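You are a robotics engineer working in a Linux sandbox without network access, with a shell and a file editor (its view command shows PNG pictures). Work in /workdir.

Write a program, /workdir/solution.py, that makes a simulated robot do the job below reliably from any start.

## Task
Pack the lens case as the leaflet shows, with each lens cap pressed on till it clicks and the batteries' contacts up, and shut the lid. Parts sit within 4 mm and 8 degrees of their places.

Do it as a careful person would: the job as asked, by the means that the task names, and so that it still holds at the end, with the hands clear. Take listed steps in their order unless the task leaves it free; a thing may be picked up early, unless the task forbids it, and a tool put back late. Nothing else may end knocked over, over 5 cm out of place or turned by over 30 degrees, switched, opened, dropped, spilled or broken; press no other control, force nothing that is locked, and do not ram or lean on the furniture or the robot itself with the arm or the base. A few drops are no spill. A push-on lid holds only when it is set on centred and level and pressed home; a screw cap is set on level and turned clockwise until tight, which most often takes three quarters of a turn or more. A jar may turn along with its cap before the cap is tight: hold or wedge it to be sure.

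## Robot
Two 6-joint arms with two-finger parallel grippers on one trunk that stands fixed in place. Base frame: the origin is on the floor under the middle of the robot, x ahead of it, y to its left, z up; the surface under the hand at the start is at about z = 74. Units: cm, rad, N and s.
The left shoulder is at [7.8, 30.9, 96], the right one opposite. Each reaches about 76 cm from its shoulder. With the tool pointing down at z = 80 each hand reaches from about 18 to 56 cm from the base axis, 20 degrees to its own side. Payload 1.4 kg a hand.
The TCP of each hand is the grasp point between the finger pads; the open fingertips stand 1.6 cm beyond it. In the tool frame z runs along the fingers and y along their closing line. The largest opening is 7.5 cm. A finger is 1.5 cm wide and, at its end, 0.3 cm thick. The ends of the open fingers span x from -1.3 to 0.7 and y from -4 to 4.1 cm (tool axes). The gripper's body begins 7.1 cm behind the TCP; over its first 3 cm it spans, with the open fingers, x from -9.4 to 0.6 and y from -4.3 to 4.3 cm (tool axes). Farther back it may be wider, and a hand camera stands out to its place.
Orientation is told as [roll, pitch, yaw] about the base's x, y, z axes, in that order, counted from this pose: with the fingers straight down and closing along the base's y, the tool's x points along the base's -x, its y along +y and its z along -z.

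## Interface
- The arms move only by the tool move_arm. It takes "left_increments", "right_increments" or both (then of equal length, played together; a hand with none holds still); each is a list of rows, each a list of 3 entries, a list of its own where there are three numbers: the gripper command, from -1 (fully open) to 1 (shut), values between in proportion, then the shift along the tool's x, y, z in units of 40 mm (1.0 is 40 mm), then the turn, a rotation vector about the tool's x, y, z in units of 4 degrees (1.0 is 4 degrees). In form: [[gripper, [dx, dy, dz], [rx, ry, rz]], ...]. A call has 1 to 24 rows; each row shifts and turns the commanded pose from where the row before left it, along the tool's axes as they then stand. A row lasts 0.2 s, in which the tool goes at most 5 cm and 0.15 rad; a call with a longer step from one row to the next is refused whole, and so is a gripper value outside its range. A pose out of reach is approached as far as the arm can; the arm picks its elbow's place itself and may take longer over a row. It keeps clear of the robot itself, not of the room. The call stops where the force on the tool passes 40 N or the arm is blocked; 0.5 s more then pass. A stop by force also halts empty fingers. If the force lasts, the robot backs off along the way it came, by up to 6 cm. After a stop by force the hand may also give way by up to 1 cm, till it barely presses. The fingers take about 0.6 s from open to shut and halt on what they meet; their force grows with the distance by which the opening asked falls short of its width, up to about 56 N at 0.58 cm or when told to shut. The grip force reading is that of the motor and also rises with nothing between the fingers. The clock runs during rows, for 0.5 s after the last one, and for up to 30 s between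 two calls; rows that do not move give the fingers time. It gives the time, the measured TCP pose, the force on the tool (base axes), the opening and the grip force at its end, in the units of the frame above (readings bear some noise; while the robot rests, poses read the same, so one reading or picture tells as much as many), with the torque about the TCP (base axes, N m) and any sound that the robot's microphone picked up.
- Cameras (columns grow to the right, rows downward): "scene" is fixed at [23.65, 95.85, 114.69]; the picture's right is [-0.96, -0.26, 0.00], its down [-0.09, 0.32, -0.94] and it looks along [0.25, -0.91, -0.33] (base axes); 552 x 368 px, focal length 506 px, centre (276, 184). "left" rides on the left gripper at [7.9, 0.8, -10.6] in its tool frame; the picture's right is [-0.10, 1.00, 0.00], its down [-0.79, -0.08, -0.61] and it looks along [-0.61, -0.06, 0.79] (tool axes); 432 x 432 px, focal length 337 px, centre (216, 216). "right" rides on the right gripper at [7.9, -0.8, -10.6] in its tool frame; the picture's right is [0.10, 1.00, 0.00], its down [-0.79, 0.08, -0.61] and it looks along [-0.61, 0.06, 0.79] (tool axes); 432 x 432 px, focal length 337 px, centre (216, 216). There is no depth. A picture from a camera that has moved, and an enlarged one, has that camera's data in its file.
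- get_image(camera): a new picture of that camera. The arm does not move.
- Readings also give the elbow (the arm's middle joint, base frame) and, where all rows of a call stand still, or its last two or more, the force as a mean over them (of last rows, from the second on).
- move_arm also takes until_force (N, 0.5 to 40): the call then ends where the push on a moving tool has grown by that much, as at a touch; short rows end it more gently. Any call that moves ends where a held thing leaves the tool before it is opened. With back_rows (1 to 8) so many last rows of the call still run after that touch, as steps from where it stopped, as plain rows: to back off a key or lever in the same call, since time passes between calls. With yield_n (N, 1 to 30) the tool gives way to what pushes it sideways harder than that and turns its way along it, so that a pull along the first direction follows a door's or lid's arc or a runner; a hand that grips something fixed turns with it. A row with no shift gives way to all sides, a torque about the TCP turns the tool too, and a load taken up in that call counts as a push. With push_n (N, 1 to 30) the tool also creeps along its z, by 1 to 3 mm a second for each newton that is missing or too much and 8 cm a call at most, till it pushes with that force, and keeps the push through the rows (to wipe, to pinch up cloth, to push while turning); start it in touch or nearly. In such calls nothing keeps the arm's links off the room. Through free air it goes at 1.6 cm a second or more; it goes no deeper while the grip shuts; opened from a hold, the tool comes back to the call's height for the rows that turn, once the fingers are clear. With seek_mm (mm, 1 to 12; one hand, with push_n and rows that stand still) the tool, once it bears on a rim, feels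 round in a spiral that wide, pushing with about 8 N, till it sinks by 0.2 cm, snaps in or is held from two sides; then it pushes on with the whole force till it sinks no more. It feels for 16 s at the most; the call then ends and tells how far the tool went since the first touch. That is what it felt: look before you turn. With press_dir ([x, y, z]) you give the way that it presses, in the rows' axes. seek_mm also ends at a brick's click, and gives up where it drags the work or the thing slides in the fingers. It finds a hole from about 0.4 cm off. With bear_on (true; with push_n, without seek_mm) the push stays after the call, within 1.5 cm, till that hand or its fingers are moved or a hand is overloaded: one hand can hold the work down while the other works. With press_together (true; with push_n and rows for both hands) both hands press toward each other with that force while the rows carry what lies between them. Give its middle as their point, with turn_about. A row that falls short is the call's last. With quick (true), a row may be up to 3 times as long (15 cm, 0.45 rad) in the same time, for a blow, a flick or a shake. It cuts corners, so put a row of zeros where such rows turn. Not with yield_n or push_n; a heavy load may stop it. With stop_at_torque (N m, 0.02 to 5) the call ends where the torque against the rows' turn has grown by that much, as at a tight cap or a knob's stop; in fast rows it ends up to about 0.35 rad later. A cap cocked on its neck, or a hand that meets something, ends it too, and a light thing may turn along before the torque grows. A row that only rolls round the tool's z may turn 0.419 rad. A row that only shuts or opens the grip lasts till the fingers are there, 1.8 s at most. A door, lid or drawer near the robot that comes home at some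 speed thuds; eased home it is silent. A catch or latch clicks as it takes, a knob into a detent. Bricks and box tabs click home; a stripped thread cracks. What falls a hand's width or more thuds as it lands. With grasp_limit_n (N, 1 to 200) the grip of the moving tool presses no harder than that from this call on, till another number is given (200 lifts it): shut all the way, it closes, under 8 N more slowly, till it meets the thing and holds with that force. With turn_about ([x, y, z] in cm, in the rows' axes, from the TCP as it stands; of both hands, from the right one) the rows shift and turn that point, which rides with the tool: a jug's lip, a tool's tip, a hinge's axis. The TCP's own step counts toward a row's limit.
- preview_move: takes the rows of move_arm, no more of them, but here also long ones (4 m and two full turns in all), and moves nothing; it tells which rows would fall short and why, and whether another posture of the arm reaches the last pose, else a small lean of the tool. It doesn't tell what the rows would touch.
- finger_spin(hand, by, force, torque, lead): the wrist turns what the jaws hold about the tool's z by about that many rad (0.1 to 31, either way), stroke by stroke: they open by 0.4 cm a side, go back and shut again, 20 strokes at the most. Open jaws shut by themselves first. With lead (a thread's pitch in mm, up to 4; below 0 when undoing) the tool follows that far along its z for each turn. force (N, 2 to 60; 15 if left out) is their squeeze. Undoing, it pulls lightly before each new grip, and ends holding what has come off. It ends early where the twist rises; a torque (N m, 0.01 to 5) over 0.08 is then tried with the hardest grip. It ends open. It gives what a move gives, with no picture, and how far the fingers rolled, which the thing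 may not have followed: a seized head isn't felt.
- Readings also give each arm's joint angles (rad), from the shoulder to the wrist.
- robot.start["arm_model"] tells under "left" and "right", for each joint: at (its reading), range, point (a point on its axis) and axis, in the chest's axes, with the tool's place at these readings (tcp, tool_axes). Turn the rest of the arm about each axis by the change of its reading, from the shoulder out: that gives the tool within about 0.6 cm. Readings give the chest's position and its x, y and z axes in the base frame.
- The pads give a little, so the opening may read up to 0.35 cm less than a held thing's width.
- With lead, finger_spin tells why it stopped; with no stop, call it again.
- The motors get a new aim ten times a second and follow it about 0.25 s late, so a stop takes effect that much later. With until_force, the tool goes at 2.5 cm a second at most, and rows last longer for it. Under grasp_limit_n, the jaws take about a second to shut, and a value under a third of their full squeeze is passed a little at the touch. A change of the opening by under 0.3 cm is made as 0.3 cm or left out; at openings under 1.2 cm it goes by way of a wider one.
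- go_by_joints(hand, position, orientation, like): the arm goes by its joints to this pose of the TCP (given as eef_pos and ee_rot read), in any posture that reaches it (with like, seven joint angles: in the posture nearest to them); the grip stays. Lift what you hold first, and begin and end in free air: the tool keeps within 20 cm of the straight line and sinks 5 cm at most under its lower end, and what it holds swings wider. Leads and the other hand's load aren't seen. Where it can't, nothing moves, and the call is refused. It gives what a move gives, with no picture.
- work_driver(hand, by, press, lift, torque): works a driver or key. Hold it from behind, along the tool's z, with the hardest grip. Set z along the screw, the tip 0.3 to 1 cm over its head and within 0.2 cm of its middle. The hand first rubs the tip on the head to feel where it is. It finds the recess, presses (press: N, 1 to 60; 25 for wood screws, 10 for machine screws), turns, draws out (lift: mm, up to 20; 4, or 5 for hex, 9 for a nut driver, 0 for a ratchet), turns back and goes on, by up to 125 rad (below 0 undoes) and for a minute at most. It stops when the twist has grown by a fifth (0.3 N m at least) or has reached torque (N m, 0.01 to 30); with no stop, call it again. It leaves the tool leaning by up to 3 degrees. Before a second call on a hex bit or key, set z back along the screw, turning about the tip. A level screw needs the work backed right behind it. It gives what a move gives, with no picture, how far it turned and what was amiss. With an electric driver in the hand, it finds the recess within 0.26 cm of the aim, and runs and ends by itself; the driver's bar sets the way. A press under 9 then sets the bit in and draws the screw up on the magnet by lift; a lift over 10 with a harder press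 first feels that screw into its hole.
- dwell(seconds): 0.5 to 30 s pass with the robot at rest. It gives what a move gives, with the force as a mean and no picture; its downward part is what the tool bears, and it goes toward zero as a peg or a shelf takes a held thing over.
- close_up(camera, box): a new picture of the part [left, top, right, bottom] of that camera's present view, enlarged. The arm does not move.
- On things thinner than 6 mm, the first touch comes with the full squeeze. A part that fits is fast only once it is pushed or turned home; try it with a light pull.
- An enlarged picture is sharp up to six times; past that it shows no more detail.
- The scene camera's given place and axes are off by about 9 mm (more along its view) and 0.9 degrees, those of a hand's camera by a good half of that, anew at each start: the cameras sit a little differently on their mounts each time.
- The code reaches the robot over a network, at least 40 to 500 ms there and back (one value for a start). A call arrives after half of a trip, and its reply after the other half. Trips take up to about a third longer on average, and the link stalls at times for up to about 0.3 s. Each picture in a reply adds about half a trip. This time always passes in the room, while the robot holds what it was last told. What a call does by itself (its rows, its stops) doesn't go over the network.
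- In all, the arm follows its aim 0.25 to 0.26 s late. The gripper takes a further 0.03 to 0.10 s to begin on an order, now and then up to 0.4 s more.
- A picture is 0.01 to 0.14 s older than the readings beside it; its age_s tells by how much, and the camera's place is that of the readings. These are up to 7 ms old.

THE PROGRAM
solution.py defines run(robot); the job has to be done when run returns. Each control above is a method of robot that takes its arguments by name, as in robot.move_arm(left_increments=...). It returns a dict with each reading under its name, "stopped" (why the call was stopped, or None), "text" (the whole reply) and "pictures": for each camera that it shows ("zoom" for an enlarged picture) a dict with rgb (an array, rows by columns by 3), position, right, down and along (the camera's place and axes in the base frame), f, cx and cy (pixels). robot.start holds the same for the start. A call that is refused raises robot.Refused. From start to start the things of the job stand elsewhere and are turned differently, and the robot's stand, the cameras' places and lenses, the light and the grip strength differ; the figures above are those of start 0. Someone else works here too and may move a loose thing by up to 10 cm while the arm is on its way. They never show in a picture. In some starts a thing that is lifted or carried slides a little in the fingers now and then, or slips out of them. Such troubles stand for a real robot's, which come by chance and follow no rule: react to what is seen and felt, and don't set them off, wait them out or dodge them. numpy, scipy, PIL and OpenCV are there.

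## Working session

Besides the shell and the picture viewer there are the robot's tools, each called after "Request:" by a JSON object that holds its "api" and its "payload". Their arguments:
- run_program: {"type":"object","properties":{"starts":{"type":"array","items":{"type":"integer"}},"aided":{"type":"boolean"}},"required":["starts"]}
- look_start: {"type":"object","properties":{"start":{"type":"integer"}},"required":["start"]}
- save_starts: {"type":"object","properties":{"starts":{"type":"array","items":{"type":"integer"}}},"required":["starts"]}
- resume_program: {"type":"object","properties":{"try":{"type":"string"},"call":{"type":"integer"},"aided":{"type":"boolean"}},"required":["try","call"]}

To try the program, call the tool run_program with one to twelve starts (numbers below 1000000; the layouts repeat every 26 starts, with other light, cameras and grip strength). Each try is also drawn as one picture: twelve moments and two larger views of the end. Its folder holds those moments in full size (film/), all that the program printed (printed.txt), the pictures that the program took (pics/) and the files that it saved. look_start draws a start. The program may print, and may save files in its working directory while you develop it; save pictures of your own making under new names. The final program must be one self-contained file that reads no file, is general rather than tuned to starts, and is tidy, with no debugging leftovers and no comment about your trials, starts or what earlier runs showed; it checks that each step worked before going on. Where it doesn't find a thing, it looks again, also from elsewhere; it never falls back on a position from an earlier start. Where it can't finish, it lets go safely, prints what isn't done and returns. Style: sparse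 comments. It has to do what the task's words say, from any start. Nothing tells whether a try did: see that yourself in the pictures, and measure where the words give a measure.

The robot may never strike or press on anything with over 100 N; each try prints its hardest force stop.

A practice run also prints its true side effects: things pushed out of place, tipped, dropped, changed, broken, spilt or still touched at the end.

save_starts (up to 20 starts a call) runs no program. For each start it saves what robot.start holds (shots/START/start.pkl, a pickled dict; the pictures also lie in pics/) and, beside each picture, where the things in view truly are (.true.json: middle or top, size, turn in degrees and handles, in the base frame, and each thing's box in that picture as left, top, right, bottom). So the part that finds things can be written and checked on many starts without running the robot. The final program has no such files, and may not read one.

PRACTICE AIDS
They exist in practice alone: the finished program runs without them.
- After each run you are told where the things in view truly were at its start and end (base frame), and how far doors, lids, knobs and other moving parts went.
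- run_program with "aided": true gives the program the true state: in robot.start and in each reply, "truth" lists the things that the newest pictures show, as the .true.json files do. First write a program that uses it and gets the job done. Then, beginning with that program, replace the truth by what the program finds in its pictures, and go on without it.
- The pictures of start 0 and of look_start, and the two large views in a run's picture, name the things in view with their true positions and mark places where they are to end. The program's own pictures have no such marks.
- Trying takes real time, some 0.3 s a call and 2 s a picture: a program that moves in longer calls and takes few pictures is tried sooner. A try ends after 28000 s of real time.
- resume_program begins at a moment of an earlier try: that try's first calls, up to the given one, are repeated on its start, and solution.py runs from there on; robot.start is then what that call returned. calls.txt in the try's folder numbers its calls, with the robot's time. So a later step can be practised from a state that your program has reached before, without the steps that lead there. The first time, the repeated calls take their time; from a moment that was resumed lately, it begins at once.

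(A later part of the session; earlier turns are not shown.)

```bash
cd /workdir; cat src/h_plan.py src/i_hands.py
```

```text
# Choosing grips. A grip is the tool's pose in the part's frame; grips are tabled by yaw and by tilt of the hand.

TILTS = np.radians(np.arange(-16, 57, 8))
BITE = {'lens': 1.1, 'cap': 1.15, 'filter': 1.3, 'battery': 1.5}
SQUEEZE = {'lens': 40, 'cap': 50, 'filter': 25, 'battery': 35}
Carry = namedtuple('Carry', 'cost arm part grip pose seat')


def cheapest(options):
    return min(options, key=lambda option: option[0])


def grips(part):
    yaws = np.arange(0, 2 * np.pi - 0.01, np.pi / 2 if part.period else np.pi / 10)
    pad = part.size[2] - BITE[part.kind] + 0.5 * np.cos(TILTS) + 0.65 * np.abs(np.sin(TILTS))
    return turn(2, yaws)[:, None] @ shift(z=pad) @ turn(1, -TILTS) @ DOWN @ shift(z=-1.1)


def breadth(part, grip):
    if part.period:
        return np.abs(grip[..., :2, 1]) @ part.size[:2]
    return part.size[0] - 0.62 * (part.kind == 'lens') + 0 * grip[..., 0, 0]


def hover(tool, height):
    """The tool drawn back, halfway between straight up and along its fingers."""
    way = EZ - tool[..., :3, 2]
    return shift(*np.moveaxis(way / way[..., 2:] * np.asarray(height)[..., None], -1, 0)) @ tool


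def hover_height(tool):
    return np.maximum(TABLE + 8.6 - tool[..., 2, 3], 3.5)


def strain(arm, stations, solids, width):
    """How awkward it is to work through each column of tool poses; infinite where it can't be done."""
    q = arm.joints(np.array(stations))
    room, cost = slack(q).min(0), np.full(q.shape[1:-1], np.inf)
    for opening in np.unique(np.round(width, 1)):
        rows = (room > 0.03) & (np.round(width, 1) == opening)
        if rows.any():
            gap, height = np.moveaxis(arm.gaps(q[:, rows], solids, opening).min(0), -1, 0)
            cost[rows] = np.where((gap > 0.3) & (height > 0.15), 0.5 / np.clip(gap, 0.3, 2), np.inf)
    tilt = np.arccos(np.clip(-stations[0][..., 2, 2], -1, 1))
    return cost + 0.06 / (np.abs(room) + 0.04) + (tilt / 0.6) ** 2 + 0.4 * q[0, ..., 4] ** 2 + 0.12 * q[0, ..., 5] ** 2


def pick_strain(arm, part, pose, solids):
    tool = pose @ grips(part)
    stations = [tool, shift(z=2.5) @ tool] + [hover(tool, k * hover_height(tool)) for k in (0.5, 1)]
    return strain(arm, stations, solids, np.minimum(breadth(part, grips(part)) + 1.7, 7.5))


def rise(part):
    return 3.0 if part.kind == 'cap' else DEPTH + 3.5


def place_strain(arm, part, pose, solids):
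    tool = pose @ grips(part)
    cost = strain(arm, [shift(z=k * rise(part)) @ tool for k in (0, 0.5, 1)], solids, breadth(part, grips(part)) + 1.0)
    if part.kind == 'cap':
        # A hand that gives way sideways when it presses down would drag the cap off centre.
        q = arm.joints(tool)
        give = (fk(arm.side, loaded(arm.side, q, EZ)) - fk(arm.side, q))[..., :3, 3]
        cost += (np.arccos(unit(give)[..., 2]) / 0.55) ** 2
    return cost


def best_carry(arm, part, picks, places, pose, seat=None):
    """The cheapest grip that suits both ends, with the part turned in its place as that needs."""
    count = len(picks)
    total = picks[:, None] + places[None]
    if part.period:
        total[(np.arange(count)[:, None] + np.arange(count)) % 2 == 1] = np.inf
    pick, place, tilt = np.unravel_index(total.argmin(), total.shape)
    return Carry(total.min(), arm, part, grips(part)[pick, tilt], pose @ turn(2, (place - pick) * 2 * np.pi / count), seat)


def free_spots(part, solids, count):
    """Random poses on the table with room around them, and how much."""
    spots = flat(*RANDOM.uniform([26, -50, -np.pi], [55, 50, np.pi], (count, 3)).T)
    room = np.min([s.distance(spots[:, :3, 3] + EZ * z) for s in solids for z in (1, 5)], 0) - part.size[:2].max() / 2
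    return spots[room > 2.5], room[room > 2.5]


# Swinging the lid: the open fingers straddle its edge and ride along with it.

Swing = namedtuple('Swing', 'cost arm way goal')
LID_PLAY = 5 * DEG


def straddle(edge, heading, slant, roll):
    """The tool in the lid's frame, pointing along heading in the lid's plane and by slant down through it."""
    half, sin, cos = LID_DEPTH / 2, np.abs(np.sin(slant)), np.cos(slant)
    depth = half * sin + 1.7
    aside = np.sign(slant) * ((half + depth * sin) / cos - half * cos) / 2
    frame = shift(edge[..., 0], edge[..., 1], half) @ turn(2, heading) @ turn(1, slant)
    return frame @ shift(depth - 1.6, 0, aside) @ turn(1, np.pi / 2) @ turn(2, roll)


def lid_angles(way, start, goal, gap, count):
    """From the angle start to goal, but no lower than where the led point is gap above the case."""
    return np.linspace(start, np.maximum(goal, -gap / way[..., 1]), count, axis=-1)


def lid_path(case, way, angles):
    """Tool poses at the lid's angles. A way holds the point on the edge, its inward heading, the hand's own
    heading and slant at the start and at the end, and its roll."""
    x, y, inward, veer0, veer1, slant0, slant1, roll = [c[..., None] for c in np.moveaxis(way, -1, 0)]
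    share = np.clip((LID_OPEN - angles) / (LID_OPEN - 0.15), 0, 1)
    return lid_frame(case, angles) @ straddle(np.stack([x, y], -1), inward + veer0 + (veer1 - veer0) * share,
                                              slant0 + (slant1 - slant0) * share, roll)


def plan_lid(arm, world, case, start, goal, skip=()):
    """The cheapest way for this arm to lead the lid from one angle to another."""
    edges = [(x, -LID_LENGTH, np.pi / 2) for x in (-13, -9, -5, 5, 9, 13)] + [(-15.5, -15, 0), (15.5, -15, np.pi)]
    k, *rest = grid(range(len(edges)), span(0.9, 0.3), span(0.9, 0.3), span(0.6, 0.2), [0.45, 0.58], [-np.pi / 2, np.pi / 2])
    ways = np.c_[(np.array(edges)[k], *rest)]
    ways = ways[slack(arm.joints(lid_path(case, ways, np.full((1, 1), max(start, goal)))[:, 0])) > 0.04]
    angles = lid_angles(ways, start, goal, 2.2, 7)[:, [0, *range(7), 6]]
    tools = lid_path(case, ways, angles) @ shift(z=-5 * np.r_[1, np.zeros(7), goal > 0])
    q = arm.joints(tools)
    room = slack(q).min(1)
    cost = 0.1 / (np.abs(room) + 0.05) + np.square(ways[:, 3:6]).sum(1) + np.abs(np.diff(q, axis=1)).max((1, 2))
    solids, hand = world.solids(('lid', *skip), case) + STAND, hand_balls(7.5)
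    for best in np.split(np.argsort(np.where(room > 0.04, cost, np.inf))[:min(700, (room > 0.04).sum())], [40, 200]):
        for station in range(8, -1, -1):
            if len(best):
                points = apply(inv(lid_frame(case, angles[best, station])) @ tools[best, station], hand[:, :3])
                lid = np.min([s.distance(points + HINGE * EY) - hand[:, 3] for s in case_solids(shift(), 0)[2:]], (0, 2))
                rest = arm.gaps(q[best, station], solids, 7.5)
                best = best[(rest > [0.1 if station > 6 else 0.5, 1]).all(1) & (lid > 0.1)]
        if len(best):
            return Swing(cost[best[0]], arm, ways[best[0]], goal)
    return Swing(np.inf, arm, None, goal)


# Sliding the case: the shut fingers stand in an empty pocket and pull. It trails like a sledge.

CASE_CENTRE, CASE_GYRATION, PIN_DEPTH = np.array([0, 2.0]), 13.0, 1.8
Drag = namedtuple('Drag', 'arm pocket way length poses')


def trail(case, pocket, ways, steps):
    """The case's pose after each centimetre for which the pocket is pulled along each of the ways."""
    point, yaw, poses = (case @ np.r_[pocket, 0, 1])[:2], np.full(len(ways), yaw_of(case)), []
    lever = pocket - CASE_CENTRE
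    for step in range(1, steps + 1):
        r = turn(2, yaw)[:, :2, :2] @ lever
        yaw = yaw + (r[:, 0] * ways[:, 1] - r[:, 1] * ways[:, 0]) / (CASE_GYRATION ** 2 + lever @ lever)
        poses.append(flat(*(point + step * ways).T, yaw, FOAM) @ shift(*-pocket))
    return np.stack(poses, 1)


def pin_poses(arm, point):
    """Tool poses, by roll and tilt, with the shut fingers' ends at a point of the foam's plane, sunk into it."""
    heading = np.arctan2(point[1] - 30 * arm.side, point[0] - 6)
    lean = flat(*point[:2], heading, FOAM - PIN_DEPTH) @ turn(2, span(0.5, 0.5))[:, None] @ turn(1, -TILTS[1:-1])
    return lean[:, :, None] @ DOWN @ turn(2, span(1.6, 0.8)) @ shift(z=-1.6)


def pin_strain(arm, world, case, pocket, skip=()):
    tool = pin_poses(arm, case @ np.r_[pocket, 0, 1])
    stations = [hover(tool, height) for height in (PIN_DEPTH + 1, PIN_DEPTH + 5)]
    cost = strain(arm, stations, world.solids(skip, case) + STAND, np.zeros(tool.shape[:-2]))
    return np.where(slack(arm.joints(tool)) > 0.03, cost, np.inf)


def outline(thing):
    """Upright discs (x, y, radius, height) that stand for a thing seen from above."""
    if thing.kind == 'rack':
        points = apply(thing.pose, oblong(0, 0, 0, *thing.size[:2] - 1, 1.5)[0])
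        return np.array([[x, y, 0.7, 2] for x, y, _ in points])
    radius = (norm(thing.size[:2]) if thing.period else thing.size[0]) / 2
    return np.array([[*thing.pose[:2, 3], radius, thing.size[2] + 0.5]])


def clearance(cases, discs):
    """How far each disc stays from the case, its handle and its open lid, for many poses of the case."""
    x, y, _ = np.moveaxis(apply(inv(cases), discs[:, :3]), -1, 0)
    back = np.where(discs[:, 3] <= 2, HINGE + 0.5, HINGE + 3.7 + 0.33 * discs[:, 3])
    boxes = (np.abs(x) - 15.5, np.maximum(y - back, -8.7 - y)), (np.abs(x) - 4.8, np.abs(y + 9.4) - 2)
    return np.min([np.hypot(np.maximum(a, 0), np.maximum(b, 0)) for a, b in boxes], 0) - discs[:, 2]


# Taking things and putting them down.

class Hands(Lookout):
    def pick(self, carry):
        arm, part, grip = carry.arm, carry.part, carry.grip
        self.use(arm)
        across, expected = breadth(part, grip), part.pose
        arm.set_width(min(across + 1.7, 7.5), grasp_limit_n=SQUEEZE[part.kind])
        tool = expected @ grip
        arm.travel(arm.joints(hover(tool, hover_height(tool))))
        if not self.inspect(arm, part):
            self.lose(part)
        if norm(part.pose[:2, 3] - expected[:2, 3]) > 1:
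            raise Trouble(f'the {part.name} has moved')
        tool = part.pose @ grip
        arm.go(hover(tool, BITE[part.kind] + 0.6))
        arm.settle(hover(tool, BITE[part.kind] + 0.6), 0.25, 0.4)
        arm.go(tool, 0.6)
        arm.settle(tool, 0.15, 0.12)
        arm.set_width(0, 6)
        if abs(arm.width - across + 0.1) > 0.4:
            arm.set_width(min(across + 1.7, 7.5), 3)
            raise Trouble(f'the grip on the {part.name} failed')
        arm.held, arm.hold, arm.held_width = part, inv(arm.tool) @ part.pose, arm.width
        arm.go(shift(z=2.5) @ arm.tool, 0.5)
        self.check_hold(arm)

    def lose(self, part):
        thing = self.world.rack if part.kind == 'filter' else part
        self.lost, thing.pose = thing.pose[:3, 3], None
        raise Trouble(f'the {thing.name} is not where it was')

    def check_hold(self, arm, view=None):
        """Finds how the part sits in the fingers; it may have slid or swung about the pads."""
        part = arm.held
        view = view or self.view(arm, part.solid(arm.tool @ arm.hold).corners(0.6))

        def fit_from(hold):
            R = np.kron(np.eye(2), hold[:3, :3])
            spread = R.T @ doubt(0.2, 0.15, 0.2, 0.02, 0.04, 0.03) @ R
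            return Fit(view, part.model, inv(arm.mount) @ hold, (0.4, 0.25, 0.12, 0.06), spread)

        fit = fit_from(arm.hold)
        if fit.support < 0.7:
            x, z, pitch = grid(span(0.6, 0.12), span(0.96, 0.12), span(24 * DEG, 3 * DEG))
            holds = shift(x, 0, z + 1.1) @ turn(1, pitch) @ shift(z=-1.1) @ arm.hold
            other = fit_from(holds[match(view, part.model, view.tool @ holds, 0.1).argmax()])
            fit = other if other.count > 1.3 * fit.count else fit
        if fit.support > 0.4:
            arm.hold = arm.mount @ fit.pose
        part.pose = arm.tool @ arm.hold

    def tool_for(self, arm, pose, planned):
        """The tool's pose that puts the held part at pose, turned as near to the planned one as the part allows."""
        tool = pose @ inv(arm.hold)
        error = wrap(yaw_of(planned @ turn(2, np.pi / 2)) - yaw_of(tool @ turn(2, np.pi / 2)))
        return pose @ turn(2, error - wrap(error, arm.held.period) if arm.held.period else error) @ inv(arm.hold)

    def sight(self, arm, seat):
        """The held part's place, as the hand's camera has it from here."""
        world, part = self.world, arm.held
        part.pose = arm.tool @ arm.hold
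        case = world.see_case(self.view(arm).without([part.solid()]))
        if case is None:
            self.unseen += 1
            case = world.case
        if part.kind != 'cap':
            self.check_hold(arm)
            return case @ seat
        lens = world.part('lens', part.colour)
        lens.pose = case @ lens.seat
        view = self.view(arm, np.vstack([part.solid().corners(0.4), DEPTH * EZ + lens.solid().corners(0.3)[:20]]))
        self.check_hold(arm, view)
        view = view.without([part.solid()])
        fit = Fit(view, world.unhidden(view, lens.model, lens.pose, (lens, part)) or lens.model, inv(view.pose) @ lens.pose,
                  (0.35, 0.2, 0.1, 0.06), doubt(0.15, 0.15, 0.04, 0.003, 0.003, 0.001))
        return (fit.world if fit.support > 0.5 else lens.pose) @ inv(lens.seat) @ seat

    def insert(self, carry):
        world, arm, part = self.world, carry.arm, carry.part
        depth = CAP_DEPTH if part.kind == 'cap' else DEPTH
        goal, self.unseen = world.case @ carry.seat, 0

        def target(up):
            return shift(z=up) @ self.tool_for(arm, goal, carry.pose @ carry.grip)

        def height():
            return (inv(goal) @ arm.tool @ arm.hold)[2, 3]

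        arm.travel(arm.joints(target(rise(part))))
        goal = self.sight(arm, carry.seat)
        for attempt, nudge in enumerate((0, 0, -0.2, 0.2, 0)):
            if slack(arm.joints(target(0))) < 0 or lean_of(inv(carry.pose @ carry.grip) @ target(0)) > 12 * DEG:
                raise Trouble(f'the {part.name} has swung in the fingers')
            arm.go(target(depth + 1))
            arm.settle(target(depth + 1), 0.2, 0.3)
            goal = shift(*nudge * unit(arm.tool[:3, 0] * [1, 1, 0])) @ self.sight(arm, carry.seat)
            if self.unseen > attempt + 1:
                world.case_lost = True
                raise Trouble('the case is not where it was')
            arm.go(target(depth + 0.45), 0.3)
            arm.settle(target(depth + 0.45), 0.1, 0.2)
            if (self.press_on if part.kind == 'cap' else self.slide_in)(arm, target, height):
                arm.line(shift(z=-0.2) @ arm.tool, 0.6)
                self.let_go(arm, 1.0)
                part.seat = carry.seat
                arm.go(shift(z=4) @ arm.tool)
                return
            arm.line(arm.tool, 0.6)
            arm.go(shift(z=depth + 1.2 - height()) @ arm.tool, 0.5)
            self.check_hold(arm)
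        raise Trouble(f'the {part.name} does not go in')

    def slide_in(self, arm, target, height):
        arm.line(target(DEPTH - 1.8), 0.25)
        if height() < DEPTH - 0.7:
            arm.line(target(-0.7), 0.3)
        if 0.5 <= height() < DEPTH - 0.7:
            arm.push(target(0), -6 * EZ)
        return height() < 0.5

    def press_on(self, arm, target, height):
        """Presses straight down till the cap clicks; one that stays on the lens's rim is felt round it first."""
        arm.heard = ''
        arm.line(target(CAP_DEPTH - 0.5), 0.2)
        arm.push(target(height()), -5 * EZ)
        if height() > CAP_DEPTH - 0.35:
            down = {'press_dir': (-arm.tool[2, :3]).tolist()}
            if arm.play([], 3, push_n=12, seek_mm=4, **down):
                arm.play([shift(z=-0.3 * k) @ arm.aim for k in (1, 2, 3)], 0, until_force=0.5)
        for force in (11, 17, 24):
            if 'snap' not in arm.heard and height() < CAP_DEPTH - 0.35:
                arm.push(target(height()), -force * EZ)
        return 'snap' in arm.heard

    def let_go(self, arm, room):
        arm.set_width(min(arm.width + room, 7.5), 2)
        arm.held.pose, arm.held = arm.tool @ arm.hold, None
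        arm.aim = fk(arm.side, arm.q)

    def set_down(self, carry):
        arm, part = carry.arm, carry.part

        def target(up):
            return shift(z=up) @ self.tool_for(arm, carry.pose, carry.pose @ carry.grip)

        arm.travel(arm.joints(target(2.5)))
        self.check_hold(arm)
        arm.go(target(0.6), 0.6)
        arm.settle(target(0.6), 0.4, 0.25)
        arm.line(target(-0.7), 0.25)
        arm.line(shift(z=-0.15) @ arm.tool, 0.4)
        self.let_go(arm, 1.8)
        part.pose = level(part.pose, TABLE)
        arm.go(hover(arm.tool, hover_height(arm.tool)), 0.7)
        if not self.inspect(arm, part):
            self.lose(part)

    def carry(self, carry):
        self.pick(carry)
        (self.set_down if carry.seat is None else self.insert)(carry)

    def drag(self, drag):
        world, arm = self.world, drag.arm
        self.use(arm)
        arm.set_width(0, 3)
        costs = [pin_strain(arm, world, case, drag.pocket) for case in (world.case, drag.poses[-1])]
        choice = np.unravel_index(np.argmin(sum(costs)), costs[0].shape)

        def pin(way):
            return pin_poses(arm, (world.case @ np.r_[drag.pocket, 0, 1])[:2] + way * drag.way)[choice]

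        def gone():
            return (arm.tool @ shift(z=1.6) - pin(0) @ shift(z=1.6))[:2, 3] @ drag.way

        arm.travel(arm.joints(hover(pin(0), PIN_DEPTH + 5)))
        world.see_case(self.view(arm))
        for up in (PIN_DEPTH + 0.6, 0):
            arm.go(hover(pin(0), up), 0.7)
            arm.settle(hover(pin(0), up), 0.4, 0.3)
        end, force = drag.length + (1.5 if drag.pocket[1] > 0 else 0.7), 0.0
        for _ in range(30):
            before = gone()
            if before > end - 0.4 or force > 26 or arm.tool[2, 3] > pin(before)[2, 3] + 1.2:
                break
            arm.push(pin(min(before + 1.5, end)), force * np.r_[drag.way, 0], 0.7)
            force = max(force + 3 * (min(1.3, end - before) - gone() + before), 0)
        share = int(np.clip(gone() - end + drag.length - 0.5, 0, len(drag.poses) - 1))
        arm.line(shift(*-0.5 * drag.way) @ arm.tool, 0.7)
        arm.aim = fk(arm.side, arm.q)
        world.calibration.put_case(drag.poses[share], 1.5)
        world.case_lost = True
        arm.go(hover(arm.tool, PIN_DEPTH + 5))

    def find_case(self):
        """Looks for the case where it is thought to be, then all around."""
        world, views = self.world, []
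        for arm in sorted(self.arms, key=lambda arm: norm(arm.q - arm.park), reverse=True) * 2:
            self.use(arm)
            points = apply(world.case, CASE_EDGES.place[::5])
            for view in self.view_of(arm, points, ('case',), 30 + 4 * len(views)):
                views.append(view)
                world.calibration.put_case(world.case, 1.5)
                if world.see_case(view) is not None or len(views) > 1 and world.search_case(views):
                    world.case_lost = False
                    return
        raise Trouble('the case was not found')

    def swing(self, swing):
        world, (_, arm, way, goal) = self.world, swing
        self.use(arm)
        arm.set_width(7.5, 3)
        angles = lid_angles(way, world.lid, goal - LID_PLAY * (goal == LID_AJAR), 1.3, int(abs(goal - world.lid) / 0.05) + 2)
        tools = lid_path(world.case, way, angles)
        arm.travel(arm.joints(tools[0] @ shift(z=-5)))
        for back in (2.5, 0):
            arm.go(tools[0] @ shift(z=-back), 0.7)
            arm.settle(tools[0] @ shift(z=-back), 0.3, 0.3)
        arm.play(fk(arm.side, arm.joints(tools)))
        world.lid = goal
        if goal:
            arm.go(lid_path(world.case, way, np.array([goal]))[0], 0.5)
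            arm.go(arm.tool @ shift(z=-5), 0.7)
        else:
            out = -(world.case @ turn(2, way[2]))[:3, 0]
            arm.line(shift(*2.4 * out - 0.3 * EZ) @ tools[-1], 0.2)
            arm.go(shift(*1.2 * out + 6 * EZ) @ arm.tool)
        self.see_lid(arm)

    def see_lid(self, arm):
        world, angles = self.world, np.radians(np.arange(-3, 112, 0.7))
        points = apply(lid_frame(world.case, world.lid), oblong(0, -HINGE, 2, 31, 17.4, 3)[0])
        for distance in (34, 42):
            for view in self.view_of(arm, points, ('case', 'lid', *world.parts), distance):
                scores = match(view, LID_EDGES, lid_frame(world.case, angles), 0.35)
                fit = Fit(view, LID_EDGES, inv(view.pose) @ lid_frame(world.case, angles[scores.argmax()]),
                          (0.6, 0.4, 0.2, 0.1), doubt(0.3, 0.3, 0.2, 0.04, 0.004, 0.012))
                if fit.support > 0.5 and fit.count > 30:
                    angle = -to_twist(inv(world.case) @ fit.world)[3]
                    world.lid = 0.0 if angle < 3 * DEG else LID_OPEN if angle > LID_OPEN - 4 * DEG else angle
                    return

    def put_back(self, arm):
        """Stands the held part on the table, however it sits in the fingers."""
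        part, grip = arm.held, inv(arm.hold)
        solids = self.world.solids((part,)) + STAND
        spots = free_spots(part, solids, 3000)[0]
        tool = spots @ grip
        cost = strain(arm, [tool, shift(z=2.5) @ tool, hover(tool, 5)], solids, np.full(len(spots), min(arm.width + 1.8, 7.5)))
        cost += norm(tool[:, :3, 3] - arm.tool[:3, 3]) / 15
        if not np.isfinite(cost.min()):
            raise Trouble(f'there is nowhere to put the {part.name}')
        self.set_down(Carry(cost.min(), arm, part, grip, spots[cost.argmin()], None))
```

```bash
cd /workdir; cat src/j_job.py; cat dev/dbg.py dev/full.py dev/b.sh dev/build.py
```

```text
# Deciding what to do next.

KINDS = 'lens', 'cap', 'filter', 'battery'
LIMIT = {'take': 5.5, 'lens': 4.5, 'cap': 4.5, 'filter': 4.5, 'battery': 4.5, 'lid': 4.0}
Need = namedtuple('Need', 'part strain limit')


class Planner(Hands):
    def around(self, part, case=None, skip=(), lid=None):
        """The solids to stay clear of while handling a part; a cap is to touch its lens."""
        lenses = [p for p in self.world.parts if part.kind == 'cap' and p.colour == part.colour and p.seat is not None]
        return self.world.solids((part, *skip, *lenses), case, lid) + STAND

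    def picks(self, part, pose, solids):
        return {arm: pick_strain(arm, part, pose, solids) for arm in self.arms}

    def places(self, part, case, solids):
        return [(arm, seat, place_strain(arm, part, case @ seat, solids))
                for arm in self.arms for seat in self.world.free_seats(part)]

    def direct(self, part, picks, places, case):
        return cheapest(best_carry(arm, part, picks[arm], table, case @ seat, seat) for arm, seat, table in places)

    def aside(self, part, case, avoid=()):
        """To the best spot on the table from which to take the part to its seat once the case is at this pose."""
        picks = self.picks(part, part.pose, self.around(part))
        places = self.places(part, case, self.around(part, case, self.world.loose(), LID_OPEN))
        solids = self.world.solids((part,)) + STAND + case_solids(case)
        options = [Carry(np.inf, None, part, None, None, None)]
        for spot, room in list(zip(*free_spots(part, solids + list(avoid), 800)))[:50]:
            there = self.picks(part, spot, solids)
            first = cheapest(best_carry(arm, part, picks[arm], there[arm], spot) for arm in picks)
            second = min(self.direct(part, there, places, case).cost, 10)
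            options.append(first._replace(cost=first.cost + second + 4 / room + norm(spot[:3, 3] - part.pose[:3, 3]) / 80))
        return cheapest(options)

    def next_carry(self, part, skip=()):
        """Straight to its seat, or first to a spot where the same or the other hand can take it better."""
        solids, case = self.around(part, skip=skip), self.world.case
        picks, places = self.picks(part, part.pose, solids), self.places(part, case, solids)
        direct = self.direct(part, picks, places, case)
        least = min(table.min() for _, _, table in places) + min(table.min() for table in picks.values())
        if skip:
            return direct._replace(cost=least)
        if direct.cost <= least + {'cap': 1.5, 'filter': 10}.get(part.kind, 3):
            return direct
        relay = self.aside(part, case)
        return direct if direct.cost < relay.cost else relay

    def unblock(self, parts):
        """Takes away a neighbour that keeps the hands from one of these parts."""
        standing = [p for p in self.world.loose() if p.kind != 'filter' and p.pose is not None]
        for part in parts:
            near = sorted(set(standing) - {part}, key=lambda p: norm(p.pose[:2, 3] - part.pose[:2, 3]))[:4]
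            for others in [[p] for p in near] + [near]:
                if others and np.isfinite(self.next_carry(part, others).cost):
                    keep_out = [Solid(part.pose, (-9, 9), (-9, 9), (0, 6), 9)]
                    carry = cheapest(self.aside(other, self.world.case, keep_out) for other in others)
                    if np.isfinite(carry.cost):
                        return carry
        raise Trouble(f'the {parts[0].name} is out of reach')

    def taking(self, part, *lids):
        """The need to reach a part with the lid at one of these angles. The limit allows for a far part's own strain."""
        def strain_at(case):
            return min(table.min() for lid in lids
                       for table in self.picks(part, part.pose, self.around(part, case, self.world.loose(), lid)).values())
        return Need(part, strain_at, max(LIMIT['take'], strain_at(shift(x=500)) + 1.5))

    def placing(self, part, seat):
        earlier = [p for p in self.world.loose() if KINDS.index(p.kind) <= KINDS.index(part.kind)]

        def strain_at(case):
            solids = self.around(part, case, self.world.loose(), LID_OPEN)
            solids += [p.solid(case @ s) for p in earlier for s in p.seats() if norm(s[:2, 3] - seat[:2, 3]) > 1]
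            return min(place_strain(arm, part, case @ seat, solids).min() for arm in self.arms)
        return Need(part, strain_at, LIMIT[part.kind])

    def shutting(self):
        def strain_at(case):
            return min(plan_lid(arm, self.world, case, LID_OPEN, 0.0, self.world.loose()).cost for arm in self.arms)
        return Need(None, strain_at, LIMIT['lid'])

    def swing_to(self, goal):
        return cheapest(plan_lid(arm, self.world, self.world.case, self.world.lid, goal) for arm in self.arms)

    def pull_options(self, case, pockets, discs, least):
        """Every drag from this pose by an arm that reaches a pocket, with the discs that it comes too near."""
        ways = circle(0, 0, 0, 1, 16)[0][:, :2]
        corners = case_solids(shift())[0].corners()
        front = min(apply(self.world.case, corners)[:, 0].min() - 0.5, 21)
        for pocket in pockets:
            cost, arm = cheapest((pin_strain(arm, self.world, case, pocket, self.world.loose()).min(), arm) for arm in self.arms)
            if cost < 5:
                poses = trail(case, pocket, ways, 11)
                near = np.logical_or.accumulate(clearance(poses, discs) < least, 1)
                on_table = apply(poses, corners)[..., 0].min(-1) > front
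                for k, length in zip(*grid(range(len(ways)), (3, 5, 7, 9, 11))):
                    if on_table[k, length - 1]:
                        yield Drag(arm, pocket, ways[k], length, poses[k, :length]), near[k, length - 1], cost

    def plan_drags(self, needs, spare):
        """The cheapest drags after which all needs are met, and the parts to take out of their way first.
        spare holds the needs to reach those parts that can be taken at present."""
        world, movable = self.world, {need.part for need in spare}
        things = [t for t in world.loose() + [world.rack] if t.pose is not None]
        owners = np.array([t for t in things for _ in outline(t)] + [None] * len(world.leaflet_outline()))
        discs = np.vstack([outline(t) for t in things] + [world.leaflet_outline()])
        least = np.minimum(clearance(world.case, discs) - 0.2, 1.5)
        pockets = {tuple(seat[:2, 3]) for p in world.loose('lens') + world.loose('battery') for seat in world.free_seats(p)}
        heap, order, tried, expanded = [(0.0, 0, (), frozenset(), False)], itertools.count(1), set(), set()

        def cell(case, size):
            return tuple(np.round(np.r_[case[:2, 3], 18 * yaw_of(case)] / size))

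        def holds(need, drag):
            return all(need.strain(case) < need.limit - 0.7 for case in drag.poses[:-3:-1])

        def pinned(drag):
            return pin_strain(drag.arm, world, drag.poses[-1], drag.pocket, world.loose()).min() < 5

        while heap and len(tried) < 2500:
            cost, _, drags, in_way, done = heapq.heappop(heap)
            if done:
                return drags, in_way
            case = drags[-1].poses[-1] if drags else world.case
            if drags and cell(case, 2) not in tried:
                unmet = next((need for need in needs if not holds(need, drags[-1])), None)
                if unmet:
                    needs = [unmet] + [need for need in needs if need is not unmet]
                elif pinned(drags[-1]):
                    buried = {need.part for need in spare if not holds(need, drags[-1])} - in_way
                    heapq.heappush(heap, (cost + 3 * len(buried), next(order), drags, in_way | buried, True))
                else:
                    continue
                tried.add(cell(case, 2))
            if len(drags) < 4 and cell(case, 4) not in expanded and (not drags or pinned(drags[-1])):
                expanded.add(cell(case, 4))
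                for drag, near, effort in self.pull_options(case, map(np.array, sorted(pockets)), discs, least):
                    met = frozenset(owners[near]) - in_way
                    if met <= movable and cell(drag.poses[-1], 2) not in tried:
                        extra = 2.5 + drag.length / 6 + effort / 2 + 3 * len(met)
                        heapq.heappush(heap, (cost + extra, next(order), drags + (drag,), in_way | met, False))
        return None

    def next_move(self):
        """The case is slid till all is in reach, parts behind the lid are fetched with it half lowered, then all is packed."""
        world, case, loose = self.world, self.world.case, self.world.loose()
        if not loose:
            return self.swing_to(0.0)
        known = [p for p in loose if p.pose is not None]
        spare = [need for need in (self.taking(p, LID_OPEN) for p in known) if need.strain(case) <= need.limit]
        shut_in = [p for p in known if p not in [need.part for need in spare]]
        behind = [n.part for n in (self.taking(p, min(world.lid, LID_AJAR) if world.lid > 1.4 else world.lid) for p in shut_in)
                  if n.part.kind != 'filter' and n.strain(case) <= n.limit and n.part.failures < 3]
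        if world.lid < LID_OPEN:
            carry = cheapest([Carry(np.inf, *[None] * 5)] + [self.aside(p, case, case_solids(case)) for p in behind])
            return carry if np.isfinite(carry.cost) else self.swing_to(LID_OPEN)
        due = next(world.loose(kind) for kind in KINDS if world.loose(kind))
        needs = [self.taking(p, LID_OPEN) if p.kind == 'filter' else self.taking(p, LID_OPEN, LID_AJAR)
                 for p in shut_in + [need.part for need in spare if need.part.kind == 'filter']]
        needs = [need for need in needs if np.isfinite(need.limit)] + [self.shutting()]
        needs += [self.placing(p, seat) for p in {p.name: p for p in loose}.values() for seat in world.free_seats(p)]
        spare = [need for need in spare if need.part.kind != 'filter']
        unmet = [need for need in needs if need.strain(case) > need.limit]
        if len(known) < len(loose) and self.peeks < 2 and np.isfinite(self.swing_to(LID_AJAR).cost):
            self.peeks += 1
            return self.swing_to(LID_AJAR)
        plan = unmet and self.hopeful and self.plan_drags(unmet + [n for n in needs if n not in unmet], spare)
        self.hopeful = self.hopeful and plan is not None
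        if plan:
            return self.clear_way(*plan, due)
        carries = [self.next_carry(p) for p in due if p.pose is not None and p not in behind]
        carry = min(carries, key=lambda carry: carry.cost + 2 * carry.part.failures, default=None)
        if behind and np.isfinite(self.swing_to(LID_AJAR).cost):
            self.hopeful = True
            return self.swing_to(LID_AJAR)
        if carry and np.isfinite(carry.cost):
            return carry
        for need in unmet:
            plan = need.part in due and self.plan_drags([need], spare)
            if plan:
                return self.clear_way(*plan, due)
        if not carries:
            raise Trouble(f'the {due[0].name} was not found')
        return self.unblock([carry.part for carry in carries])

    def clear_way(self, drags, in_way, due):
        """Packs or sets aside one of the parts in the case's way; with none left, the first drag."""
        if not in_way:
            return drags[0]
        swept = [s for drag in drags for case in drag.poses[::2] for s in case_solids(case)]
        options = []
        for part in in_way:
            carry = self.next_carry(part) if part in due else None
            if not (carry and carry.seat is not None and carry.cost < 6
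                    and all(norm(carry.seat[:2, 3] - drag.pocket) > 1 for drag in drags) and part.kind != 'battery'):
                carry = self.aside(part, drags[-1].poses[-1], swept)
            options.append(carry)
        carry = cheapest(options)
        return carry if np.isfinite(carry.cost) else self.unblock(list(in_way))


class Packer(Planner):
    def __init__(self, robot):
        super().__init__(robot)
        self.hopeful, self.move, self.peeks = True, None, 0

    def pack(self):
        self.survey()
        world, troubles = self.world, 0
        for _ in range(90):
            try:
                if troubles and self.move is not None:
                    self.recover()
                self.step()
                if not world.loose() and world.lid < 3 * DEG:
                    return
            except Trouble as trouble:
                print(trouble)
                troubles += 1
                if troubles > 20:
                    raise
        raise Trouble('it takes too many steps')

    def step(self):
        world = self.world
        self.move = 'search'
        if world.case_lost:
            self.find_case()
        if self.lost is not None:
            self.search([t for t in world.loose() + [world.rack] if t.kind != 'filter'], near=self.lost)
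            self.lost = None
        self.move = self.next_move()
        if isinstance(self.move, Swing):
            if self.move.way is None:
                raise Trouble('the lid is out of reach')
            self.swing(self.move)
            if any(p.pose is None for p in world.parts):
                self.lost = (world.case @ shift(y=HINGE + 9))[:3, 3]
        else:
            (self.drag if isinstance(self.move, Drag) else self.carry)(self.move)
        self.move = None

    def recover(self):
        """Takes back any push, gets the hand clear, and stands a part that it still holds on the table."""
        if isinstance(self.move, Carry):
            self.move.part.failures += 1
        self.move = 'recover'
        for arm in self.arms:
            if arm.held is not None and arm.width < arm.held_width - 0.45:
                self.lost, arm.held.pose, arm.held = arm.tool[:3, 3], None, None
            arm.line(arm.tool, 0.6)
            if arm.tool[2, 3] < TABLE + 12:
                arm.go(shift(z=3) @ arm.tool, 0.6)
                arm.go(hover(arm.tool, max(TABLE + 12 - arm.tool[2, 3], 0.0)))
            if arm.held is not None:
                self.check_hold(arm)
                self.put_back(arm)

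    def withdraw(self):
        for arm in self.arms:
            arm.travel(arm.park)


def run(robot):
    packer = Packer(robot)
    try:
        packer.pack()
        packer.withdraw()
    except Trouble as trouble:
        print('Not finished:', trouble)
# ---- development appendix ----
import time as _time, pickle as _pickle, traceback as _tb, os as _os
np.set_printoptions(precision=2,suppress=True,linewidth=200)
class Spy:
    def __init__(s,r): s.r=r;s.start=r.start;s.Refused=r.Refused;s.n=0;s.t=0;s.truth={};s.last=r.start;s.note(r.start)
    def note(s,x):
        s.now=x.get('truth') or getattr(s,'now',[])
        new={}
        for t in x.get('truth') or []: new.setdefault(t['name'],[]).append(t)
        for n,l in new.items():
            s.truth[n]=l+[o for o in s.truth.get(n,[]) if n=='camera battery' and len(l)<2 and norm(np.subtract(o['centre'],l[0]['centre']))>3][:1]
    def __getattr__(s,name):
        def f(**k):
            x=getattr(s.r,name)(**k);s.n+=1;s.t=x.get('t',s.t);s.note(x)
            if 't' in x: s.last=x
            if name!='get_image' and name!='close_up' and JOB is not None:
                for a in JOB.arms:
                    if a.name+'_increments' in k:
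                        c=copy.copy(a);c.read(x);rows=k[a.name+'_increments']
                        print(s.n,round(s.t,1),a.name,len(rows),'at',c.tool[:3,3],'off',fk(a.side,c.q)[:3,3]-a.aim[:3,3],'F',c.force,'w',c.width,{q:v for q,v in k.items() if 'incr' not in q},file=open('trace.txt','a'))
                        if len(k)>1: print('   ',x['text'][:600].replace('\n',' | '),file=open('trace.txt','a'))
            for l in x['text'].splitlines():
                if any(w in l.lower() for w in('sound','heard','click','thud','left the','slip')): log('TEXT',l[:200])
            if x.get('stopped'): log('STOP',x['stopped'][:130])
            if x.get('pictures'): s.pic=list(x['pictures'].values())[0]
            return x
        return f
SPY=None;JOB=None
def log(*a): print(f'[{SPY.n} {SPY.t:.0f}s]',*a,file=open('log.txt','a'))
def tname(t): return {'lens':f'{t.colour}-ringed lens','cap':f'{t.colour} lens cap','battery':'camera battery','rack':'filter rack','filter':f'{t.colour} filter'}[t.kind]
def true_case():
    c=SPY.truth['lens case'][0];return flat(*c['centre'][:2],c['yaw']*DEG,FOAM)@shift(y=1.3)
def true_poses(t): return [flat(*x['centre'][:2],x['yaw']*DEG,x['foot_top_z'][0]) for x in SPY.truth.get(tname(t),[])]
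def true_err(t):
    if t.pose is None: return 'none'
    if not true_poses(t) or 'lens case' not in SPY.truth: return '?'
    G=JOB.world.case@inv(true_case());return round(float(min(norm((G@P)[:2,3]-t.pose[:2,3]) for P in true_poses(t))),2)
_vi=View.__init__
def _v(s,p,a): _vi(s,p,a);s.rgb=np.asarray(p['rgb']);s.n=SPY.n
View.__init__=_v
def snap(v,items,tag):
    im=np.ascontiguousarray((255*(v.rgb/255.)**.7).astype(np.uint8));im[np.isnan(v.log[...,0])&(np.indices(im.shape[:2]).sum(0)%12==0)]=0
    for m,T,idx in items:
        for pts,col in((m.place[m.facing(inv(T)[:3,3])],(255,0,255)),(m.place[idx] if len(idx) else m.place[:0],(0,255,255))):
            uv=v.pixels(apply(T,pts))
            for p in uv[np.isfinite(uv[:,0])]:
                if abs(p).max()<3000: cv2.circle(im,(int((p[0]-.5)*16),int((p[1]-.5)*16)),14,col,-1,16,4)
    cv2.putText(im,f'{v.n} {tag}',(4,424),0,0.5,(255,255,0),1,16);_os.makedirs('dbg',exist_ok=True);cv2.imwrite(f'dbg/{v.n:04d}_{tag.split()[0]}.jpg',im[...,::-1])
_fi=Fit.__init__
def _f(s,view,model,*a,**k): _fi(s,view,model,*a,**k);s.model=model;view.last=s
Fit.__init__=_f
def traced(cls,name,after):
    old=getattr(cls,name)
    def new(s,*a,**k):
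        r=old(s,*a,**k);after(s,r,*a,**k);return r
    setattr(cls,name,new)
def _refit(s,r,view,thing,pose,within):
    f=getattr(view,'last',None);tag=f'refit {thing.name} '+(f'm{r.merit:.2f} s{r.support:.2f} moved {r.world[:3,3]-pose[:3,3]}' if r else 'NONE')
    snap(view,[(f.model,f.pose,f.index)] if f else [],tag);log(tag)
traced(World,'refit',_refit)
def save_state(j,fn=None):
    w=j.world;_pickle.dump(dict(x=w.calibration.x,P=w.calibration.P,leaflet=w.leaflet,lid=w.lid,things=[(t.pose,t.seat) for t in w.parts+[w.rack]],truth=SPY.truth,n=SPY.n,
        lens={a.name:a.lens for a in j.arms},grip=[a.grip for a in j.arms],more={k:getattr(j,k,None) for k in('hopeful','peeks')}),open(fn or f'state{SPY.n}.pkl','wb'))
def load_state(cls,robot,fn):
    global SPY,JOB
    S=_pickle.load(open(fn,'rb'));SPY=Spy(robot);SPY.start=dict(robot.start,pictures=S['lens']);SPY.n=S['n'];SPY.truth=S['truth'];JOB=j=cls(SPY);w=j.world
    w.calibration.x,w.calibration.P,w.leaflet,w.lid,w.case_known=S['x'],S['P'],S['leaflet'],S['lid'],True
    for t,(p,k) in zip(w.parts+[w.rack],S['things']):
        t.pose=p;t.seat=None if k is None or k is False else min(t.seats(),key=lambda a:norm((w.case@a-p)[:2,3])) if k is True else k
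    for a,g in zip(j.arms,S['grip']): a.grip=g
    j.__dict__.update(S.get('more',{}))
    return j
_ch=Hands.check_hold
def _check(s,arm,view=None):
    old=arm.hold;view=view or s.view(arm,arm.held.solid(arm.tool@arm.hold).corners(0.6));r=_ch(s,arm,view);f=view.last;new=arm.hold
    snap(view,[(f.model,f.pose,f.index)],f'hold s{f.support:.2f} n{f.count}')
    top=shift(z=arm.held.size[2]-0.5) if arm.held else shift()
    log(f'hold s{f.support:.2f} n{f.count} w{arm.width} top',(new@top)[:3,3],'turn',to_twist(new@inv(old))[3:]/DEG);return r
Hands.check_hold=_check
def _tilt(T): return round(np.degrees(np.arccos(np.clip(-T[2,2],-1,1))))
def _nm(s,m):
    if isinstance(m,Drag): log('MOVE drag',m.arm.name,m.pocket,m.way,m.length,'from',s.world.case[:2,3],round(yaw_of(s.world.case)/DEG),'to',m.poses[-1][:2,3],round(yaw_of(m.poses[-1])/DEG))
    elif isinstance(m,Swing): log('MOVE lid',m.arm.name,round(m.goal/DEG),round(m.cost,1),m.way)
    else: log('MOVE',m.part.name,m.arm.name,'tilt',_tilt(m.grip),'cost',round(m.cost,1),'from',m.part.pose[:2,3],'err',true_err(m.part),'SEAT' if m.seat is not None else f'aside {m.pose[:2,3]}')
_next=Packer.next_move
def _n(s):
    save_state(s);m=_next(s);_nm(s,m);return m
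Packer.next_move=_n
def _truth(part,seat):
    if 'lens case' not in SPY.truth or not true_poses(part): return ''
    P=min([inv(true_case()@seat)@P for P in true_poses(part)],key=lambda P:norm(P[:3,3]))
    return f"TRUE {P[:3,3]} yaw {round(wrap(yaw_of(P),np.pi)/DEG) if part.period else 0} tilt {[t['tilt'] for t in SPY.truth[tname(part)]]}"
def _ins(s,r,arm,target,height): log('  IN',r,f'h {height():.2f}',arm.heard[-30:],arm.force)
traced(Hands,'slide_in',_ins);traced(Hands,'press_on',_ins)
traced(Hands,'sight',lambda s,r,arm,seat:log('  sight unseen',s.unseen,'est',(inv(r)@arm.tool@arm.hold)[:3,3],_truth(arm.held,seat)))
traced(Hands,'see_lid',lambda s,r,arm:log('  lid',round(s.world.lid/DEG,1),[t['now'] for t in SPY.truth.get('lens case lid',[])]))
traced(Hands,'find_case',lambda s,r:log('  case',s.world.case[:2,3],round(yaw_of(s.world.case)/DEG),(true_case()[:2,3],round(yaw_of(true_case())/DEG)) if SPY.truth else ''))
traced(Lookout,'search',lambda s,r,*a,**k:log('  search',r,[(t.name,true_err(t)) for t in s.world.parts+[s.world.rack] if t.seat is None and (true_err(t) in('none',) or true_err(t)!='?' and true_err(t)>0.7)],'leaflet',s.world.leaflet is not None))
_rec=Packer.recover
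def _r(s): log('RECOVER');_rec(s)
Packer.recover=_r
_run=run
def run(robot):
    global SPY,JOB
    SPY=Spy(robot);init=Packer.__init__
    def new(s,r):
        global JOB
        init(s,r);JOB=s
    Packer.__init__=new
    if RESUME:
        j=load_state(Packer,robot,RESUME);Packer.__new__=lambda c,r:j;Packer.__init__=lambda s,r:None;j.survey=lambda:None
    try: _run(SPY)
    except Exception: _tb.print_exc(file=_sys.stdout)
    log('END cpu',round(_time.process_time()))
import sys as _sys
RESUME=None
# usage: b.sh [state.pkl] [extra appendix...]
cd /workdir; st=$1; [ -n "$st" ] && shift
if [ -n "$st" ] && [ "$st" != - ]; then echo "RESUME='/workdir/runs/$st'" > /tmp/res.py; else echo > /tmp/res.py; fi
python dev/build.py dev/dbg.py dev/full.py /tmp/res.py "$@"
import sys,glob
s=''.join(open(f).read() for f in sorted(glob.glob('/workdir/src/[a-z]_*.py')))
for f in sys.argv[1:]: s+='\n\n'+open(f).read()
open('/workdir/solution.py','w').write(s);print(len(s.splitlines()),'lines')
```

```bash
cd /workdir; cat dev/x6.py; cat runs/024_start3/log.txt | head -60; cat dev/sh.py; cat dev/lib.py; ls runs/024_start3 runs/024_start3/dbg
```

```text
def run(robot):
    j=load_state(Packer,robot,'/workdir/runs/023_start3/state66.pkl');w=j.world
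    try:
        log(w.calibration.errors(1)*[[57.3]*6,[1,1,1,57.3,57.3,57.3],[1,1,1,57.3,57.3,57.3]])
        p=w.part('lens','yellow');c=j.next_carry(p);arm=c.arm;j.use(arm);arm.set_width(0,4,grasp_limit_n=40)
        tool=p.pose@c.grip;arm.travel(arm.joints(hover(tool,hover_height(tool))));j.inspect(arm,p);tool=p.pose@c.grip
        def low(): return (apply(arm.tool,np.array([[0.62,0,1.62],[-0.55,0,1.64]]))[:,2]).min()
        log('lens',p.pose[:3,3],'tilt',_tilt(c.grip))
        T=shift(*(1.3*unit(tool[:3,2]*[1,1,0])))@tool
        arm.go(shift(z=2)@T);arm.settle(shift(z=2)@T,.15)
        for z in np.arange(1.8,-0.5,-0.3):
            arm.line(shift(z=z)@T,0.3,3);log('top touch',round(z,2),'tip above lens top',round(low()-p.pose[2,3]-p.size[2],2),arm.force)
        arm.line(shift(z=3)@T);T=shift(-8,2,0)@T;arm.go(shift(z=3)@T);T=shift(z=TABLE-low()+0)@arm.tool
        arm.go(shift(z=1.5)@T)
        for z in np.arange(1.2,-1.3,-0.3):
            arm.line(shift(z=z)@T,0.3,3);log('table touch',round(z,2),'tip above table',round(low()-TABLE,2),arm.force)
        arm.line(shift(z=8)@T)
        for col,bite in(('yellow',2.2),('red',2.2),('green',2.2)):
            BITE['lens']=bite;p=w.part('lens',col);c=j.next_carry(p);arm.set_width(7.5,4)
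            tool=p.pose@c.grip;arm.travel(arm.joints(hover(tool,hover_height(tool))));j.inspect(arm,p);tool=p.pose@c.grip
            arm.go(hover(tool,2.5));arm.go(tool,0.6);arm.settle(tool,.15,.12);a=true_poses(p)[0];b=arm.tool
            snap(arm.look(p.solid().corners(1.5)),[],'before');arm.set_width(0,6);v=arm.look(p.solid().corners(1.5));snap(v,[],'after')
            log(col,_tilt(c.grip),'width',arm.width,'lens moved',(true_poses(p)[0]-a)[:3,3],'hand moved',(arm.tool-b)[:3,3]);arm.set_width(7.5,4);arm.go(hover(tool,6))
    except Exception: _tb.print_exc()
[66 0s] [[-0.05  1.33 -0.62 -0.59 -1.13  0.08]
 [ 0.08 -0.18 -0.58  0.31 -0.05  0.  ]
 [ 0.42  0.33  0.16 -0.44 -0.45  0.39]]
[70 124s] refit yellow lens m0.94 s0.99 moved [-0.2  -0.08 -0.02]
[70 124s] lens [44.37 42.38 73.98] tilt 32
[74 130s] top touch 1.8 tip above lens top 0.69 [ 0.3 -0.9 -1. ]
[75 132s] top touch 1.5 tip above lens top 0.72 [-0.1 -0.1  0.6]
[76 133s] top touch 1.2 tip above lens top 0.37 [0.1 1.8 1.2]
[77 135s] top touch 0.9 tip above lens top 0.06 [-0.6  1.   0.7]
[78 137s] top touch 0.6 tip above lens top -0.23 [-0.7  0.2  1.6]
[79 138s] top touch 0.3 tip above lens top -0.48 [-0.1  0.   0.4]
[80 140s] top touch -0.0 tip above lens top -0.58 [-0.5  0.9  2.5]
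[81 142s] top touch -0.3 tip above lens top -0.62 [-1.   0.4  2.8]
[85 150s] table touch 1.2 tip above table 1.13 [-2.1 -0.2  0.4]
[86 152s] table touch 0.9 tip above table 0.82 [-0.4  0.   1.3]
[87 153s] table touch 0.6 tip above table 0.6 [0.8 0.1 1.2]
[88 155s] table touch 0.3 tip above table 0.29 [-0.3  0.3  1.1]
[89 156s] table touch -0.0 tip above table 0.02 [-0.8  0.4  1.9]
[90 158s] table touch -0.3 tip above table -0.36 [-1.2  0.8 -0.2]
[91 160s] table touch -0.6 tip above table -0.57 [ 0.3 -0.2  1.4]
[92 161s] table touch -0.9 tip above table -0.71 [-1.5 -0.8  5.3]
[93 163s] table touch -1.2 tip above table -0.73 [-4.3 -1.2 10.3]
[97 172s] refit yellow lens m0.67 s0.79 moved [0.1  0.1  0.45]
[102 179s] yellow 16 width 4.4 lens moved [-0.1  0.1  0. ] hand moved [-0.01  0.04  0.06]
[107 189s] refit red lens m0.55 s0.89 moved [-0.36 -0.03  0.23]
[124 213s] red 16 width 4.12 lens moved [0.  1.5 0. ] hand moved [-0.13  0.66 -0.1 ]
[130 226s] refit green lens m0.78 s0.94 moved [-0.41 -0.55 -0.  ]
[135 234s] green 40 width 0.0 lens moved [1.5 1.2 0. ] hand moved [-0.02  0.1  -0.15]
import sys,glob,cv2,numpy as np
d=sys.argv[1];a,b=int(sys.argv[2]),int(sys.argv[3]);pat=sys.argv[4] if len(sys.argv)>4 else ''
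F=[f for f in sorted(glob.glob(f'/workdir/runs/{d}/dbg/*{pat}*.jpg')) if a<=int(f.split('/')[-1][:4])<=b][:12]
I=[cv2.imread(f) for f in F];c=min(4,len(I));I+=[I[0]*0]*(-len(I)%c)
cv2.imwrite('/workdir/view/a.png',np.vstack([np.hstack(I[i:i+c]) for i in range(0,len(I),c)]))
import sys,glob,pickle,json,time
sys.path.insert(0,'/workdir/dev')
import numpy as np
from common import sheet,camR,load,loadpic
for _f in sorted(glob.glob('/workdir/src/[a-y]_*.py')): exec(compile(open(_f).read(),_f,'exec'))
np.set_printoptions(precision=3,suppress=True,linewidth=170)
SIDE={'left':1,'right':-1}
def rq(h,a):
    s=SIDE[h];return np.array([-s*a[0],a[1],a[3],a[4],-s*(a[5]-np.pi/2),-s*a[6]])
class FakeArm:
    def __init__(s,h): s.side=SIDE[h];s.name=h;s.dq=np.zeros(6);s.mount=camera_mount(s.side);s.q=np.zeros(6);s.width=7.5
    def tool_at(s,q): return fk(s.side,q+s.dq)
    def view(s,l):
        s.q=rq(s.name,l['read'][s.name+'_joint angles']);s.width=l['read'][s.name+'_gripper_width'];v=View(l['pic'],s);v.rgb=l['pic']['rgb'];return v
def draw(v,items,k=1,g=0.7):
    im=(255*(v.rgb/255.)**g).astype(np.uint8);im=cv2.resize(im,None,fx=k,fy=k,interpolation=cv2.INTER_CUBIC)
    for m,T,col in items:
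        uv=v.pixels(apply(T,m.place[m.facing(inv(T)[:3,3])]))
        for p in uv[np.isfinite(uv[:,0])]:
            if abs(p).max()<3000: cv2.circle(im,(int((p[0]*k-.5)*16),int((p[1]*k-.5)*16)),14,col,-1,16,4)
    return im
def survey_log(s):
    f=glob.glob(f'/workdir/runs/009_start{s}/log.pkl')+glob.glob(f'/workdir/runs/011_start{s}/log.pkl')
    return pickle.load(open(f[0],'rb')) if f else None
def truth_db():
    import os
    if os.path.exists('/workdir/dev/truth.json'): return {int(k):v for k,v in json.load(open('/workdir/dev/truth.json')).items()}
    D={}
    for s in range(26):
        th={}
        for t in load(s)[1]+[t for l in survey_log(s) or [] for t in l['truth']]: th[(t['name'],round(t['centre'][0]),round(t['centre'][1]))]=t
        D[s]=list(th.values())
    json.dump(D,open('/workdir/dev/truth.json','w'));return D
import copy
class CalArm(FakeArm):
    def __init__(s,h,cal): s.side=SIDE[h];s.name=h;s.cal=cal
    def tool_at(s,q): return s.cal.tool(s.side,q)
    @property
    def mount(s): return s.cal.mount(s.side)
def true_case(th):
    c=[t for t in th if t['name']=='lens case'][0];return flat(*c['centre'][:2],c['yaw']*DEG,FOAM)@shift(y=1.3)
def surveyed(s,verbose=False):
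    A=survey_log(s);w=World();V=[];w.F=[]
    for h in('right','left'):
        a=CalArm(h,w.calibration);L=[a.view(l) for l in A if l['cam']==h];m=copy.copy(L[0]);m.log=np.mean([x.log for x in L],0)
        if not w.see_fingers(m): print('no fingers',h)
        for v in L: v.hide_gripper()
        V+=L;w.F.append(m)
    return w,V
def tname(t): return {'lens':f'{t.colour}-ringed lens','cap':f'{t.colour} lens cap','battery':'camera battery','rack':'filter rack','filter':f'{t.colour} filter'}[t.kind]
def calibrated(s):
    w,V=surveyed(s);w.calibration.x,w.calibration.P,_=pickle.load(open(f'/tmp/cal{s}.pkl','rb'));w.case_known=True
    th=truth_db()[s];G=w.case@inv(true_case(th));T={}
    for t in th: T.setdefault(t['name'],[]).append(G@flat(*t['centre'][:2],t.get('yaw',0)*DEG))
    return w,V,T
runs/024_start3:
calls.txt
dbg
film
film.png
log.txt
pics
printed.txt
solution.py
trace.txt

runs/024_start3/dbg:
0070_refit.jpg
0097_refit.jpg
0100_before.jpg
0102_after.jpg
0107_refit.jpg
0122_before.jpg
0124_after.jpg
0130_refit.jpg
0133_before.jpg
0135_after.jpg
```

```bash
cd /workdir; head -80 runs/023_start3/log.txt; ls runs
```

```text
002_start1
004_start17
005_start0
006_start22
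007_start21
008_start22
009_start0
009_start1
009_start10
009_start11
009_start2
009_start3
009_start4
009_start5
009_start6
009_start7
009_start8
009_start9
010_start21
011_start12
011_start13
011_start14
011_start15
011_start16
011_start17
011_start18
011_start19
011_start20
011_start21
011_start23
011_start24
012_start0
012_start23
013_start0
013_start23
014_start22
015_start12
015_start22
016_start22
017_start22
018_start22
019_start22
020_start12
020_start22
021_start22
022_start22
023_start0
023_start1
023_start22
023_start3
024_start3head: cannot open 'runs/023_start3/log.txt' for reading: No such file or directory
```

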